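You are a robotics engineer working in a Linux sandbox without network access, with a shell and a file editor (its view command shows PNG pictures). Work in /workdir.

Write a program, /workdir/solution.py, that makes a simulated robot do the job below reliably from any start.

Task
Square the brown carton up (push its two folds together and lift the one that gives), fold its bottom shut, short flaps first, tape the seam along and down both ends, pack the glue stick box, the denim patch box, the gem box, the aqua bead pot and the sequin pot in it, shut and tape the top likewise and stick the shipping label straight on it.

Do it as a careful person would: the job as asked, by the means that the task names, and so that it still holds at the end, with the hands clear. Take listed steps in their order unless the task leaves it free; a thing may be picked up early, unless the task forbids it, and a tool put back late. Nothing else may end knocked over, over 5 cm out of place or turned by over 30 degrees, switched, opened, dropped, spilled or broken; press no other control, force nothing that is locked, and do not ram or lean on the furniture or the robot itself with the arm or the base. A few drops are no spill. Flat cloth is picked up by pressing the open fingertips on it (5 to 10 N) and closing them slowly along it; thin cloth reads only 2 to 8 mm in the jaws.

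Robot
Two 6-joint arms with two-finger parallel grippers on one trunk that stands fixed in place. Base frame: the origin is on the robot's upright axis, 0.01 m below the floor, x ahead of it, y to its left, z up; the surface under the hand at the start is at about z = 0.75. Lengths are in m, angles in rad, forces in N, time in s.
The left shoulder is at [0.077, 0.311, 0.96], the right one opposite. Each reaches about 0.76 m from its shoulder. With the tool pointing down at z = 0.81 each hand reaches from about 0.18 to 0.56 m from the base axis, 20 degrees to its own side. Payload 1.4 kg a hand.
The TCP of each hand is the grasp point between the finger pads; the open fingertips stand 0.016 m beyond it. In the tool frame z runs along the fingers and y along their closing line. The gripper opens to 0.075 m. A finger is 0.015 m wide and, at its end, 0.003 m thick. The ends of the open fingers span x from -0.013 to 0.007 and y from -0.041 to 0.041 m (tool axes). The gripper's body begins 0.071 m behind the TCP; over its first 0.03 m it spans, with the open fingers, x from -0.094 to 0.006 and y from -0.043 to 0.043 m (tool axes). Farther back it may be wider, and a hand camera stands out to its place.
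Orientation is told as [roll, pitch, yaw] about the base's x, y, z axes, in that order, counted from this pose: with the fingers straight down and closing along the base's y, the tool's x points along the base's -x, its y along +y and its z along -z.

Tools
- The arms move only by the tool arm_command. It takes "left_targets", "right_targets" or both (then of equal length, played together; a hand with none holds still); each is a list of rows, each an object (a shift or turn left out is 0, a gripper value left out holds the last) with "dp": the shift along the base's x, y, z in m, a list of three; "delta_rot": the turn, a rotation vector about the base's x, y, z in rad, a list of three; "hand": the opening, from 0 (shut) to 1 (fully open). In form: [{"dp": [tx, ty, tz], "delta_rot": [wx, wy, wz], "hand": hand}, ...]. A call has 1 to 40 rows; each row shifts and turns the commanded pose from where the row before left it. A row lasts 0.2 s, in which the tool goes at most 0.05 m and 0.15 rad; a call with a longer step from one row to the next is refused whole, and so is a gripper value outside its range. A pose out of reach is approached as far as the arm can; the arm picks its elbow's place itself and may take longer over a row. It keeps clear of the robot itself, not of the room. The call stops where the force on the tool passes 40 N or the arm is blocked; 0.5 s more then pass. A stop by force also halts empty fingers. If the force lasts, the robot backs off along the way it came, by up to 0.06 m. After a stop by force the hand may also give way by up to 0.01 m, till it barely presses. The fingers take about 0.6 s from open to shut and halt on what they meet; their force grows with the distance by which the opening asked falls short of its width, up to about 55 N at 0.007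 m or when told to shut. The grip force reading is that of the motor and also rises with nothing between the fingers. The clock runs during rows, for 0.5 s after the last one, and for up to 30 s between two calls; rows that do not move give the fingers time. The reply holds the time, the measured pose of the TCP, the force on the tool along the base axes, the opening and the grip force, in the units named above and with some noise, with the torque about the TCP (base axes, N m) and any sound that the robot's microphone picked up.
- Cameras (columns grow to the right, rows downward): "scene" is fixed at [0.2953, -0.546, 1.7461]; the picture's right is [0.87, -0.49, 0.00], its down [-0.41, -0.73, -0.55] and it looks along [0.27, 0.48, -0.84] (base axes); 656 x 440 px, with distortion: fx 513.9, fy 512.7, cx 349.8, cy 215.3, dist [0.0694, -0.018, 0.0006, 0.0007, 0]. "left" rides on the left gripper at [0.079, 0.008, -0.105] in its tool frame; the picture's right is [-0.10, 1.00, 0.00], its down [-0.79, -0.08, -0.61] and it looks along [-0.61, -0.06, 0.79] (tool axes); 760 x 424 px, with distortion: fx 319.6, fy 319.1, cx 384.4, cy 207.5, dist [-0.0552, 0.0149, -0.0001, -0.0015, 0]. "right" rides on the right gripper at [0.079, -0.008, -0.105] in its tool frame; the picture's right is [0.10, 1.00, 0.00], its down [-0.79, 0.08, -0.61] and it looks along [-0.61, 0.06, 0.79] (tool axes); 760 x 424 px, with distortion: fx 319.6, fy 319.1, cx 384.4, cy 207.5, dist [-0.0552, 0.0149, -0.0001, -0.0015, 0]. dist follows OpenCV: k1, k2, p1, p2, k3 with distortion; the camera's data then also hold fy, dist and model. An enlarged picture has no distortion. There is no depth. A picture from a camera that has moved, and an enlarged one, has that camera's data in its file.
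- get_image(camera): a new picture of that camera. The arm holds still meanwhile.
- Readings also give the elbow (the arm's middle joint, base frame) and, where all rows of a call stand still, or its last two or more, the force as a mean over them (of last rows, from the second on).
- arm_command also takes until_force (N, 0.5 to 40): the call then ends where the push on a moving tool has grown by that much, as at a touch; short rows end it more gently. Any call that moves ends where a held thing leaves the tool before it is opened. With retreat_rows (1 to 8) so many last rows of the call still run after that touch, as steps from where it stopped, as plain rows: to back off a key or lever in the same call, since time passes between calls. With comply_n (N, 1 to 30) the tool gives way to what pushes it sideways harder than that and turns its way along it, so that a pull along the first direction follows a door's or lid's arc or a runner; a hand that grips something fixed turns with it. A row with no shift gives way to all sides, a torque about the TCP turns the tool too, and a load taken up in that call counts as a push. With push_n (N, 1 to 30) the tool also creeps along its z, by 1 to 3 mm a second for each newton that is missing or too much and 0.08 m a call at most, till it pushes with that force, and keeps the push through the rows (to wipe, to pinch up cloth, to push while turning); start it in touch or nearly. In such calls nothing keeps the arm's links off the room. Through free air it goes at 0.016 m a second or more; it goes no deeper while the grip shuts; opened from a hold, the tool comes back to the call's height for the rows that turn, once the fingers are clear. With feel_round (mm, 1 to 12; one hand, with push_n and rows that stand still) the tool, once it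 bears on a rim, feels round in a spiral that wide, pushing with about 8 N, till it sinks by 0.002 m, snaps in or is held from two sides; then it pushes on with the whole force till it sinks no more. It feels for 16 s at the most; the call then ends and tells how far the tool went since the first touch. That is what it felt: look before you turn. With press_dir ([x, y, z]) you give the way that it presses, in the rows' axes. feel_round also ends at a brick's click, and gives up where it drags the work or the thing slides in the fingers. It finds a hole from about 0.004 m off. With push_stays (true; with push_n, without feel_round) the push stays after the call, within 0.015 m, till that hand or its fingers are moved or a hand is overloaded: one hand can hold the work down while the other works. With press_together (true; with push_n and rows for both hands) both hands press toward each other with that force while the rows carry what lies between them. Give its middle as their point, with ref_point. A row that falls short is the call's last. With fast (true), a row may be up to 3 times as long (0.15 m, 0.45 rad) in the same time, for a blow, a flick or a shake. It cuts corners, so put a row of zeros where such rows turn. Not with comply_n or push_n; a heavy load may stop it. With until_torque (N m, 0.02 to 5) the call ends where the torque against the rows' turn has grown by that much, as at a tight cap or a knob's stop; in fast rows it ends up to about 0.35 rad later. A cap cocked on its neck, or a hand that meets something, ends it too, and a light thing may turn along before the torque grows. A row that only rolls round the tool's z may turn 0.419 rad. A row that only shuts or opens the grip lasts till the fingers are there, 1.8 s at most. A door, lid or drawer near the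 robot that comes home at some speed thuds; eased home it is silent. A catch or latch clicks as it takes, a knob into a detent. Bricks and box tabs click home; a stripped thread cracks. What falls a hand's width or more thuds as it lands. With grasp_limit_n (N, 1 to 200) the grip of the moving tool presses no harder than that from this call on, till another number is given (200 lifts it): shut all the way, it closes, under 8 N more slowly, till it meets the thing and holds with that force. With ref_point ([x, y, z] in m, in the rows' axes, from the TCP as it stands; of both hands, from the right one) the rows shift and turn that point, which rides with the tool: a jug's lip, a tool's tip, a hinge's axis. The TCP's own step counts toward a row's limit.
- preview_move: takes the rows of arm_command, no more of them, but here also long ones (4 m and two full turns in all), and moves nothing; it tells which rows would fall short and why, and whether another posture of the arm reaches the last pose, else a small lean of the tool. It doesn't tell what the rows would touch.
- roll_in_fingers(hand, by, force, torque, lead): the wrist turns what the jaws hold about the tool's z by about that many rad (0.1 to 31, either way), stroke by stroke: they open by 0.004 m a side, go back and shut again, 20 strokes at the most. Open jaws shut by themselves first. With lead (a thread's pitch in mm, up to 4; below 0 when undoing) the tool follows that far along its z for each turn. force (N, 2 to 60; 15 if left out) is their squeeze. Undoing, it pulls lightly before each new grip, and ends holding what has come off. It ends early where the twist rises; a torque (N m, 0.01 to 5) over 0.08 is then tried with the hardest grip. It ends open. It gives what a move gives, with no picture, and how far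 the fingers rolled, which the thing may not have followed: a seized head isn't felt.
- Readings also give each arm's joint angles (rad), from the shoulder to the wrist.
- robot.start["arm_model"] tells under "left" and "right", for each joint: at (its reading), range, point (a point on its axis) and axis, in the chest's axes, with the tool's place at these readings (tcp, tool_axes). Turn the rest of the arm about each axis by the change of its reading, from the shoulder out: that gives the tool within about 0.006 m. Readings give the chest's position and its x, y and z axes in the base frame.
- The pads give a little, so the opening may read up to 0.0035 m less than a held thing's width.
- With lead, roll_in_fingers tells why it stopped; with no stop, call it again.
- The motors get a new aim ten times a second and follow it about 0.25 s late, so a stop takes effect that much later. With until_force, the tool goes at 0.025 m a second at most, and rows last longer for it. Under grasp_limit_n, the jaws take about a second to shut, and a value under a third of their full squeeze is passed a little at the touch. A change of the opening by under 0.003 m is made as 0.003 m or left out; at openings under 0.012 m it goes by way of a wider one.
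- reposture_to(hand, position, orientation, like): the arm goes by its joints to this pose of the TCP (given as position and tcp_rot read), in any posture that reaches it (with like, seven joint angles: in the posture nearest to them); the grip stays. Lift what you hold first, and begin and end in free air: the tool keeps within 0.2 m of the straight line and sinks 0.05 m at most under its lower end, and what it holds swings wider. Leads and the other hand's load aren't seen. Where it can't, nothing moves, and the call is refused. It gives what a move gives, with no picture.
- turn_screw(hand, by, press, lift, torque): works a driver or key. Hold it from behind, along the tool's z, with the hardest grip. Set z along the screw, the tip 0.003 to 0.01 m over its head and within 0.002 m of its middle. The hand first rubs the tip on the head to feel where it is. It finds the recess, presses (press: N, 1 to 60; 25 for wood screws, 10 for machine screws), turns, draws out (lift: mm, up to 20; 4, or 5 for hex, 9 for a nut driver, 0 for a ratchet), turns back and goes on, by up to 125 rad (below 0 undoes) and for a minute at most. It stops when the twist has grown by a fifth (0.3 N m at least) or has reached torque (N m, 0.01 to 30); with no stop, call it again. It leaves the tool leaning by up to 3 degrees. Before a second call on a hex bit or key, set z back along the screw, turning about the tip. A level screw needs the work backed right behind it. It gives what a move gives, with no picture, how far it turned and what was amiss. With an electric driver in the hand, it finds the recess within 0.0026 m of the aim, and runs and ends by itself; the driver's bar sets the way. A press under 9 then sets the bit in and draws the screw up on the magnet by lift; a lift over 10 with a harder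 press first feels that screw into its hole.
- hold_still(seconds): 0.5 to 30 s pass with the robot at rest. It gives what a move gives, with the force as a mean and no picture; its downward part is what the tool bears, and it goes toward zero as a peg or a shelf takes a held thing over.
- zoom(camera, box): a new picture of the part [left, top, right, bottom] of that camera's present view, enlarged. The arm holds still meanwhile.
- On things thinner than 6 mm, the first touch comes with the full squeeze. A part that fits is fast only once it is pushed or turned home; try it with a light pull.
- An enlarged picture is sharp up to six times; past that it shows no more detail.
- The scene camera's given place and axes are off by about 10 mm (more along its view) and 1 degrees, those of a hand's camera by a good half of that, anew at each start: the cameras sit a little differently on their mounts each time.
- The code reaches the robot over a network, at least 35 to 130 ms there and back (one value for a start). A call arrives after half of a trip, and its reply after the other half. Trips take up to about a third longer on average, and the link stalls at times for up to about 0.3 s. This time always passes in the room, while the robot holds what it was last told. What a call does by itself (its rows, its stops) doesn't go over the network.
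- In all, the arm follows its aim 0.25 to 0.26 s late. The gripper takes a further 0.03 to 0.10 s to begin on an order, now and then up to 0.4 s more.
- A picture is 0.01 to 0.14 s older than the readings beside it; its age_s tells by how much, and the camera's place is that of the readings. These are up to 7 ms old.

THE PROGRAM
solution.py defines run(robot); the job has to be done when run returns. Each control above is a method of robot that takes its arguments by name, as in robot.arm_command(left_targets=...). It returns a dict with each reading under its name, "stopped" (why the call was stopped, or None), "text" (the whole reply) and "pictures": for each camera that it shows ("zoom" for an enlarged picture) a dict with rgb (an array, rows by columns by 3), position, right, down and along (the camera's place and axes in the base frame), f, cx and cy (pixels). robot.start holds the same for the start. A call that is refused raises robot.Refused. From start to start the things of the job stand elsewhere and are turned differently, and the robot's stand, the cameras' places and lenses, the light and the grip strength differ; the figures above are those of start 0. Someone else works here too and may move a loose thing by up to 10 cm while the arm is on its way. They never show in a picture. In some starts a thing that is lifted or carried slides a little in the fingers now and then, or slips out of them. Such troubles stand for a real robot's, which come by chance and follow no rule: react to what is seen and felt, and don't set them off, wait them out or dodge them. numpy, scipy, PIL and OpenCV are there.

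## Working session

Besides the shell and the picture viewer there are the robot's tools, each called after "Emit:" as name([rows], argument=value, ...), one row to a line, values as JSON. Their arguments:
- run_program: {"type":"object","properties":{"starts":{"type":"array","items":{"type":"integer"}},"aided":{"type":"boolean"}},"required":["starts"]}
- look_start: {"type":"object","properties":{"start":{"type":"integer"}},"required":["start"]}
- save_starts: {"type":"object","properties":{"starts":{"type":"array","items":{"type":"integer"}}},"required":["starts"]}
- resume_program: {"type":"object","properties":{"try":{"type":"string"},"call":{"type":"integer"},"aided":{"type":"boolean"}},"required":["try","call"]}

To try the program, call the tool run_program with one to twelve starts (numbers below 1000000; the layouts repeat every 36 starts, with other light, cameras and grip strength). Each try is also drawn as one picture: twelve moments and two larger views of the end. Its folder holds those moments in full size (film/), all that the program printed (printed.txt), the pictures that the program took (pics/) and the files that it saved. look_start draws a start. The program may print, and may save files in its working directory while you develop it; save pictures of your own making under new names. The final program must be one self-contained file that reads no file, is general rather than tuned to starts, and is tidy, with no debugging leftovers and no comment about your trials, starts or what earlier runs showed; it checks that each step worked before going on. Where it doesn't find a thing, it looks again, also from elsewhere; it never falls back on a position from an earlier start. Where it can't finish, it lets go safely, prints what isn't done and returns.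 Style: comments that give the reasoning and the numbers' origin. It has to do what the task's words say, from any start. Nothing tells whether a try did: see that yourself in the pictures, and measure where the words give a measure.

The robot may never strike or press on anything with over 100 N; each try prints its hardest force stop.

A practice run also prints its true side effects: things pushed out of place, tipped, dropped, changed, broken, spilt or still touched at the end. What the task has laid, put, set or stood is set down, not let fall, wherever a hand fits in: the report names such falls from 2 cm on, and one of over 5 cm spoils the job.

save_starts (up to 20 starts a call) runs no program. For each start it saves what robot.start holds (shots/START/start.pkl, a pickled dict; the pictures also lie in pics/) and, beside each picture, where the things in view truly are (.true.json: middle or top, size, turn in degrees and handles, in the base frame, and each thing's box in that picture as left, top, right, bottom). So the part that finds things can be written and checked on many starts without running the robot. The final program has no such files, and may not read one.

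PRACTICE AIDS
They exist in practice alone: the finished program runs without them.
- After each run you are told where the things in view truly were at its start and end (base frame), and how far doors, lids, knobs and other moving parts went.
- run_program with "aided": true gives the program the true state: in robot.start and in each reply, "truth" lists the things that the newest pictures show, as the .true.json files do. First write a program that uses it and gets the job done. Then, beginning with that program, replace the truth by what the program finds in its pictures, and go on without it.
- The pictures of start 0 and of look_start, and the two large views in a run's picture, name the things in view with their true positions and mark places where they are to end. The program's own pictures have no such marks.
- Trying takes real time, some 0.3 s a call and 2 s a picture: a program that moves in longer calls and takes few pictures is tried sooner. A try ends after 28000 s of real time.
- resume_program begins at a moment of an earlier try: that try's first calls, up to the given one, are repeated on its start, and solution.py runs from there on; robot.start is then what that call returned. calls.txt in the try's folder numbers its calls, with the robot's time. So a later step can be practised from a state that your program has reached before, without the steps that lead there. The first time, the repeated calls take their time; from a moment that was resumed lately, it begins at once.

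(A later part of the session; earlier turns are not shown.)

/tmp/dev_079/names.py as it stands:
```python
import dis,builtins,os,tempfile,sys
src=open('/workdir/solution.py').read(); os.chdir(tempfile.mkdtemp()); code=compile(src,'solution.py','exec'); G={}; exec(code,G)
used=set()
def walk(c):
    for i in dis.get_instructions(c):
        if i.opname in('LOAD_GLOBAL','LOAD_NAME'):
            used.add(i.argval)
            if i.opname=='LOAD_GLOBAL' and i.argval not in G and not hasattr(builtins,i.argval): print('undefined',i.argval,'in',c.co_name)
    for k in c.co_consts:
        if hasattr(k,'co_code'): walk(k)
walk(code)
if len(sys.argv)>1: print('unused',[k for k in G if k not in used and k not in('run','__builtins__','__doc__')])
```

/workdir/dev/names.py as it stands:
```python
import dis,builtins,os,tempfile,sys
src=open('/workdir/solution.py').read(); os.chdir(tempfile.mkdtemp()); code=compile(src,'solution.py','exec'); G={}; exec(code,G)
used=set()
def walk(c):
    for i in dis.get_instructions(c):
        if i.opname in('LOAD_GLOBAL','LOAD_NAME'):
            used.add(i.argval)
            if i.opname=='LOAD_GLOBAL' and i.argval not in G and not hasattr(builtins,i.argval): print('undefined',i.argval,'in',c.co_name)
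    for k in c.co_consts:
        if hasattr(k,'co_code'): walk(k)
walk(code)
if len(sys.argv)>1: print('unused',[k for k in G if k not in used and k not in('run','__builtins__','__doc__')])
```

```bash
cd /workdir && cat dev/final.py && cat dev/k10_base.py dev/k20_arms.py
```

```text
import glob
head = '''"""Set up a flat carton, pack it, tape it and label it.

The hands first look round, which calibrates the arms against their cameras and maps the table. Each step of JOB then
chooses its strokes from a model of the table and the arms, looks once more just before it touches anything, and checks
its result by sight, sound or the jaws' width. After a mishap the hands back off, look again and repeat the step.
Lengths are in m, angles in rad and forces in N unless a comment says otherwise.
"""
'''
src = head + ''.join(open(f).read() for f in sorted(glob.glob('/workdir/dev/k[0-9]*.py')))
compile(src, 'solution.py', 'exec')
open('/workdir/solution.py', 'w').write(src)
print(len(src.splitlines()), 'lines; longest', max(map(len, src.splitlines())))
import contextlib
import copy
import itertools

import cv2
import numpy as np
from scipy import ndimage, sparse
from scipy.optimize import least_squares
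from scipy.sparse.csgraph import connected_components
from scipy.sparse.linalg import spsolve
from scipy.spatial.transform import Rotation

# ----------------------------------------------------------------------------
# Geometry helpers (they all take stacks of vectors and poses as well)
# ----------------------------------------------------------------------------
EX, EY, EZ = np.eye(3)
ZERO = np.zeros(3)
DEG = np.pi / 180
SIDES = LEFT, RIGHT = "left", "right"
OTHER = {LEFT: RIGHT, RIGHT: LEFT}
TOOL_DOWN = np.diag([-1.0, 1.0, -1.0])  # tool axes at roll = pitch = yaw = 0


class Failed(Exception):
    """A step did not work and could not be put right."""


def require(condition, trouble):
    if not condition:
        raise Failed(trouble)


def vec(*parts):
    return np.stack(np.broadcast_arrays(*parts), -1).astype(float)


def dot(a, b):
    return np.sum(np.multiply(a, b), -1)


def length(v):
    return np.sqrt(dot(v, v))


def unit(v):
    return np.asarray(v, float) / np.maximum(length(v), 1e-12)[..., None]


def apply(matrix, v):
    return np.einsum("...ij,...j->...i", matrix, np.asarray(v, float))


def transposed(matrix):
    return np.swapaxes(matrix, -1, -2)


def skew(v):
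    return np.cross(np.eye(3), np.asarray(v, float)[..., None, :])


def rot(axis, angle=1.0):
    w = np.asarray(axis, float) * np.asarray(angle, float)[..., None]
    a, K = length(w)[..., None, None], skew(w)
    return np.eye(3) + np.sinc(a / np.pi) * K + 0.5 * np.sinc(a / (2 * np.pi)) ** 2 * (K @ K)


def rotvec(matrix):
    return Rotation.from_matrix(matrix.reshape(-1, 3, 3)).as_rotvec().reshape(matrix.shape[:-1])


def wrap(angle, period=2 * np.pi):
    return (angle + period / 2) % period - period / 2


def excess(value, limit, scale):
    """A cost that is 0 up to the limit and reaches 1 a `scale` beyond it (below it, if that is negative)."""
    return np.maximum((value - limit) / scale, 0) ** 3


def grid(*axes):
    return [a.ravel() for a in np.meshgrid(*axes, indexing="ij")]


class Pose:
    """A rigid frame, or a stack of them: origin p and axes R (columns)."""

    def __init__(self, p=ZERO, R=np.eye(3)):
        p, R = np.asarray(p, float), np.asarray(R, float)
        self.shape = np.broadcast_shapes(p.shape[:-1], R.shape[:-2])
        self.p, self.R = np.broadcast_to(p, self.shape + (3,)), np.broadcast_to(R, self.shape + (3, 3))

    def __matmul__(self, other):
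        if isinstance(other, Pose):
            return Pose(self @ other.p, self.R @ other.R)
        return self.p + apply(self.R, other)

    def __getitem__(self, index):
        return Pose(self.p[index], self.R[index])

    def __len__(self):
        return self.shape[0]

    def inv(self):
        return Pose(-apply(transposed(self.R), self.p), transposed(self.R))

    def shifted(self, d):
        return Pose(self.p + d, self.R)

    def turned(self, w, about=None):
        about = self.p if about is None else np.asarray(about, float)
        return Pose(about + apply(rot(w), self.p - about), rot(w) @ self.R)

    def turn_to(self, other):
        return rotvec(other.R @ transposed(self.R))

    def toward(self, other, share):
        share = np.asarray(share, float)[..., None]
        return Pose(self.p + share * (other.p - self.p), rot(share * self.turn_to(other)) @ self.R)

    def gap(self, other):
        return vec(length(other.p - self.p), length(self.turn_to(other)))

    @property
    def yaw(self):
        return np.arctan2(self.R[..., 1, 0], self.R[..., 0, 0])


def stacked(poses, axis=0):
    return Pose(*[np.stack(np.broadcast_arrays(*parts), axis) for parts in zip(*[(pose.p, pose.R) for pose in poses])])


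def planar(x, y, z, yaw):
    return Pose(vec(x, y, z), rot(EZ, yaw))


def nudge(change):
    """The pose that six numbers stand for: a shift and a rotation vector."""
    return Pose(change[..., :3], rot(change[..., 3:6]))


def axes(z, x):
    """Right-handed axes from their z and roughly their x. For a tool: the fingers and the camera's side."""
    z = unit(z)
    x = unit(x - z * dot(x, z)[..., None])
    return vec(x, np.cross(z, x), z)


def down(yaw=0.0, lean=0.0, roll=0.0):
    """Fingers down, their tips swung by `lean` away from the camera and by `roll` to the left."""
    return rot(EZ, yaw) @ rot(EX, roll) @ rot(-EY, lean) @ TOOL_DOWN


# ----------------------------------------------------------------------------
# Arm kinematics (lengths and ranges are those of robot.start["arm_model"])
# ----------------------------------------------------------------------------
ARM_ROOT = {LEFT: vec(0.06, 0.3, 0.96), RIGHT: vec(0.06, -0.3, 0.96)}
# How far each base truly stands from there, and each joint from its reading; calibrate() measures both.
ROOT_SHIFT, JOINT_ZERO = dict.fromkeys(SIDES, ZERO), dict.fromkeys(SIDES, np.zeros(6))
MIRROR = {LEFT: -1.0, RIGHT: 1.0}
SHOULDER_OUT, FOREARM_KINK = 0.02, 0.2402
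LINKS = UPPER_ARM, FOREARM, WRIST_LINK = vec(0.264, 0.2522, 0.074)
WRIST_TO_TCP = vec(0.044, 0.0, 0.1663)  # tool axes, from where the last two joint axes cross
JOINT_LOW = vec(-2.583, -1.536, 0.035, -1.536, 0.035, -2.059)
JOINT_HIGH = vec(3.019, 2.059, 3.054, 1.536, 3.107, 2.059)


def arm_posture(side, pose):
    """Joint angles for a TCP pose, and the margin to the nearest limit (rad)."""
    root, mirror = ARM_ROOT[side] + ROOT_SHIFT[side], MIRROR[side]
    wrist = pose @ -WRIST_TO_TCP - root
    out = unit(wrist * (1, 1, 0))
    fingers = pose.R[..., 2]
    pitch = np.arctan2(dot(fingers, out), fingers[..., 2]) % (2 * np.pi)
    sin, cos = np.sin(pitch)[..., None], np.cos(pitch)[..., None]
    normal = sin * EZ - cos * out
    swing = np.arcsin(np.clip(dot(fingers, np.cross(EZ, out)), -1, 1))
    roll = np.arctan2(-dot(pose.R[..., 1], normal), -dot(pose.R[..., 0], normal))
    span = wrist - WRIST_LINK * (sin * out + cos * EZ) - SHOULDER_OUT * out
    cos_bend = (dot(span, span) - UPPER_ARM**2 - FOREARM**2) / (2 * UPPER_ARM * FOREARM)
    bend = np.arccos(np.clip(cos_bend, -1, 1))
    upper = (np.arctan2(dot(span, out), span[..., 2])
             - np.arctan2(FOREARM * np.sin(bend), UPPER_ARM + FOREARM * np.cos(bend)))
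    q = vec(mirror * np.arctan2(out[..., 1], out[..., 0]), upper, bend + FOREARM_KINK,
            pitch - upper - bend - FOREARM_KINK, np.pi / 2 - mirror * swing, -mirror * roll)
    # A nearly straight elbow counts as a limit too: there the arm can neither yield nor go on.
    stretch = bend - 0.2 - 3 * np.maximum(cos_bend - 1, 0)
    return q, np.minimum(np.minimum(q - JOINT_LOW, JOINT_HIGH - q).min(-1), stretch)


def link_pitches(q):
    """How far upper arm, forearm and wrist link lean from the vertical."""
    return np.cumsum(q[..., 1:4], -1) - (0, FOREARM_KINK, 0)


def link_frames(side, q):
    """Frames at the starts of the three links (z along each), and the TCP's."""
    heading, pitches = rot(EZ, MIRROR[side] * q[..., 0]), link_pitches(q)
    frames, at = [], ARM_ROOT[side] + ROOT_SHIFT[side] + SHOULDER_OUT * heading[..., 0]
    for i, link in enumerate(LINKS):
        frames.append(Pose(at, heading @ rot(EY, pitches[..., i])))
        at = frames[-1] @ (link * EZ)
    R = frames[-1].R @ rot(EX, MIRROR[side] * (q[..., 4] - np.pi / 2)) @ rot(EZ, MIRROR[side] * q[..., 5])
    return frames + [Pose(at + apply(R, WRIST_TO_TCP), R)]


def tool_pose(side, q):
    return link_frames(side, np.asarray(q))[-1]


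def bearing(side, q, efforts):
    """The joint torques for `efforts`: forces that the hand exerts, each with its point in tool axes."""
    here, nudged = tool_pose(side, q[..., None, :]), tool_pose(side, q[..., None, :] + 1e-5 * np.eye(6))
    return sum((nudged @ point - here @ point) @ force for force, point in efforts) / 1e-5


def margin(side, pose):
    return arm_posture(side, pose)[1]


def weight_torque(side, q):
    """What the arm's own weight does to each joint: about 8 N of hand, and 4, 7 and 11 N more up the arm."""
    torque = bearing(side, q, [(-8 * EZ, vec(-0.035, 0, -0.115))])
    torque[1:4] += np.cumsum((np.sin(link_pitches(q)) * (5.8, 2.75, 0.24))[::-1])[::-1]
    return torque


def read_pose(reply, side):
    turn = Rotation.from_euler("xyz", reply[side + "_tcp_rot"]).as_matrix()
    return Pose(reply[side + "_position"] + ROOT_SHIFT[side], turn @ TOOL_DOWN)


# ----------------------------------------------------------------------------
# Moving the arms
# ----------------------------------------------------------------------------
ROW_TIME, MAX_ROWS, FULL_OPENING = 0.2, 40, 0.075
ROW_LIMIT = vec(0.049, 0.147)
JOINT_STIFFNESS = vec(80, 80, 80, 10, 10, 10)  # N m per rad between command and reading
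# Friction leaves each joint this far (rad) behind its command, and farther per N m that it bears.
JOINT_LAG = vec(0.008, 0.007, 0.006, 0.015, 0.013, 0.015)
LAG_PER_TORQUE = vec(0.002, 0.0022, 0.0026, 0.008, 0.012, 0.012)
MAX_TRIM = vec(4, 4, 4, 1.5, 1.5, 0.5) / JOINT_STIFFNESS  # so that a blocked hand presses some 10 N harder at most
# The links give behind their motors, unseen by the readings but seen by the hand cameras.
JOINT_FLEX = vec(0.05, 0.045, 0.02, 0.6, 0.7, 0.85) * DEG  # per N m
JOINT_PLAY = vec(0.14, 0.1, 0.12, 0.03, 0.09, 0.04) * DEG


def give(motor_torque):
    return JOINT_FLEX * motor_torque + JOINT_PLAY * np.tanh(motor_torque / 0.05)


def hand_value(width):
    return float(np.clip(width / FULL_OPENING, 0, 1))


class Arms:
    """Absolute moves of the true hands on top of the robot's relative rows.

    `aim` is where a hand is wanted. What is `sent` differs from it, joint by joint, by the joint's
    zero offset, by the lag that friction causes in the direction that the joint is `going`, by the
    bend that makes the soft joint exert the wanted `push`, and by a `trim` from the readings.
    """

    def __init__(self, robot):
        self.robot, self.reply = robot, robot.start
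        self.width = {side: self.opening(side) for side in SIDES}
        self.point = {side: TIP for side in SIDES}  # where the push acts, in tool axes
        self.burden = {side: (ZERO, ZERO) for side in SIDES}  # the force that holds a load up, and where it acts
        self.berth = 0.0  # grows when the robot cuts a move short to keep clear of itself, so that the next plan differs
        self.aim, self.sent, self.going, self.trim, self.push, self.wanted = {}, {}, {}, {}, {}, {}
        for side in SIDES:
            self.resync(side)

    def resync(self, side):
        """After a stop the robot takes the read pose as its command."""
        self.sent[side] = read_pose(self.reply, side)
        self.aim[side] = self.pose(side)
        self.going[side], self.trim[side], self.push[side] = np.zeros(6), np.zeros(6), ZERO
        self.wanted[side] = self.joints(side)

    def anchor(self, side):
        """After a row that fell short the robot's command is unknown; this sets it outright. For free air."""
        self.resync(side)
        try:
            self.reply = self.robot.reposture_to(hand=side, position=self.reply[side + "_position"],
                                                 orientation=self.reply[side + "_tcp_rot"],
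                                                 like=self.reply[side + "_joint angles"])
        except self.robot.Refused:
            pass

    def joints(self, side, reading=None):
        """The true joint angles, for the newest or a given reading of the TCP."""
        read = arm_posture(side, read_pose(self.reply, side) if reading is None else reading)[0]
        torque = JOINT_STIFFNESS * (arm_posture(side, self.sent[side])[0] - read) - weight_torque(side, read)
        return read + JOINT_ZERO[side] - give(torque)

    def pose(self, side):
        return tool_pose(side, self.joints(side))

    def force(self, side):
        return np.array(self.reply.get(side + "_mean force", self.reply[side + "_ft_force"]))

    def opening(self, side):
        return self.reply[side + "_gripper_width"]

    def _lead(self, side, goal, push):
        q = arm_posture(side, goal)[0]
        extra = bearing(side, q, [(push, self.point[side]), self.burden[side]])
        torque = extra - weight_torque(side, q)
        q = q + extra / JOINT_STIFFNESS
        change = q - self.wanted[side]
        self.going[side] = np.clip(self.going[side] + change / 0.008, -1, 1)
        self.trim[side] = self.trim[side] * np.exp(-np.abs(change) / 0.2)
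        self.aim[side], self.push[side], self.wanted[side] = goal, push, q
        lag = (JOINT_LAG + LAG_PER_TORQUE * np.abs(torque)) * self.going[side] + self.trim[side]
        q = q - JOINT_ZERO[side] + lag + give(torque + lag * JOINT_STIFFNESS)
        return tool_pose(side, np.clip(q, JOINT_LOW + (0.005, 0.005, 0.3, 0.005, 0.005, 0.005), JOINT_HIGH - 0.005))

    def play(self, paths, widths=None, push=None, **options):
        """Run lists of poses, one per row. `push` gives, per hand, the force that it is to exert by the last row."""
        widths, push = widths or {}, push or {}
        paths = {**{side: [self.aim[side]] for side in {**widths, **push}}, **paths}
        for side, path in paths.items():
            room = margin(side, stacked([self.aim[side], *path]))
            require(((room[1:] > -0.05) | (np.diff(room) > -0.01)).all(), f"the {side} hand can't reach {np.round(path[-1].p, 3)}")
        count = max(map(len, paths.values()))
        self.width.update(widths)
        pushes = {side: np.linspace(self.push[side], push.get(side, self.push[side]), count + 1)[1:] for side in paths}
        steps, last = [], dict(self.sent)
        for i in range(count):
            goal = {side: self._lead(side, path[min(i, len(path) - 1)], pushes[side][i])
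                    for side, path in paths.items()}
            n = int(max((last[side].gap(goal[side]) / ROW_LIMIT).max() for side in paths)) + 1
            steps += [{side: last[side].toward(goal[side], (k + 1) / n) for side in paths} for k in range(n)]
            last = goal
        for first in range(0, len(steps), MAX_ROWS):
            rows = {side: [] for side in paths}
            for step in steps[first:first + MAX_ROWS]:
                for side, goal in step.items():
                    here, self.sent[side] = self.sent[side], goal
                    rows[side].append({"dp": (goal.p - here.p).tolist(), "delta_rot": here.turn_to(goal).tolist(),
                                       **({"hand": hand_value(widths[side])} if side in widths else {})})
            self._send(rows, options)

    def _send(self, rows, options):
        self.reply = self.robot.arm_command(**{side + "_targets": rows[side] for side in rows}, **options)
        moving = any("dp" in each[0] for each in rows.values())
        if self.reply["stopped"] or moving and "out of reach" in self.reply["text"]:
            for side in rows:
                self.resync(side)
            self.berth = min(self.berth + 0.003 * ("would meet" in self.reply["text"]), 0.006)
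            raise Failed(f"a move was cut short ({self.reply['stopped'] or 'out of reach'})")

    def move(self, goals, widths=None, speed=0.18, **options):
        """Straight moves through one or more waypoints per hand, played together, easing out."""
        goals = {side: [g] if isinstance(g, Pose) and not g.shape else list(g) for side, g in goals.items()}
        count = max(map(len, goals.values()))
        points = {side: stacked([self.aim[side]] + g + g[-1:] * (count - len(g))) for side, g in goals.items()}
        step = (speed * ROW_TIME, min(0.13, 6 * speed * ROW_TIME))
        rows = np.max([(p[:-1].gap(p[1:]) / step).max(-1) for p in points.values()], 0)
        marks = np.r_[0, np.cumsum(rows + 1e-6)]
        tail = min(0.7, 0.5 * marks[-1])
        cruise = marks[-1] - tail
        times = np.r_[np.linspace(0, cruise, int(cruise) + 2)[1:], cruise + 0.7 * tail, marks[-1]]
        share, leg = np.modf(np.minimum(np.interp(times, marks, np.arange(count + 1)), count - 1e-9))
        leg = leg.astype(int)
        return self.play({side: p[leg].toward(p[leg + 1], share) for side, p in points.items()}, widths, **options)

    def press(self, push, rows=3):
        """Change the pushes without going anywhere."""
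        return self.play({side: [self.aim[side]] * rows for side in push}, push=push)

    def jaws(self, widths, **options):
        """Open or shut fingers. A row that does nothing else lasts till they are there."""
        self.width.update(widths)
        self._send({side: [{"hand": hand_value(width)}] for side, width in widths.items()}, options)

    def settle(self, *sides, tolerance=0.002, tries=4):
        """Trim the commands until the hands are at their aims. For hands that nothing fixed holds back."""
        for _ in range(tries):
            off = [side for side in sides if length(self.pose(side).p - self.aim[side].p) > tolerance]
            if not off:
                return
            for side in off:
                error = arm_posture(side, self.aim[side])[0] - self.joints(side)
                # A joint that is led the right way and still short needs more lead.
                self.trim[side] = np.clip(self.trim[side] + error * np.where(self.going[side] * error > 0, 0.8, 0.3), -MAX_TRIM, MAX_TRIM)
                self.going[side] = np.clip(self.going[side] + error / 0.008, -1, 1)
            self.play({side: [self.aim[side]] * 2 for side in off})
```

```bash
cd /workdir && python3 dev/final.py && python3 dev/names.py; cp solution.py dev/final_081.py; timeout 400 python3 dev/dry.py 2 2>&1 | tail -8; grep -n "truth\|open(" solution.py | head
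```

```text
2765 lines; longest 172
While finding the things: the carton can't be seen.
While finding the things: the carton can't be seen.
Not done: finding the things, laying the tape gun ready, squaring the carton up, folding the short bottom flaps, folding the long bottom flaps, taping the bottom, turning the carton over, packing, folding the short top flaps, folding the long top flaps, taping the top, sticking the label on.
Traceback (most recent call last):
  File "/workdir/dev/dry.py", line 40, in <module>
    F=Fake(); G['run'](F); print(''.join(l for l in open('log.txt') if l.startswith('>')),end=''); print('dry calls',F.n,'worst margin',F.worst)
                                                    ~~~~^^^^^^^^^^^
FileNotFoundError: [Errno 2] No such file or directory: 'log.txt'
695:    def is_open(self):
```

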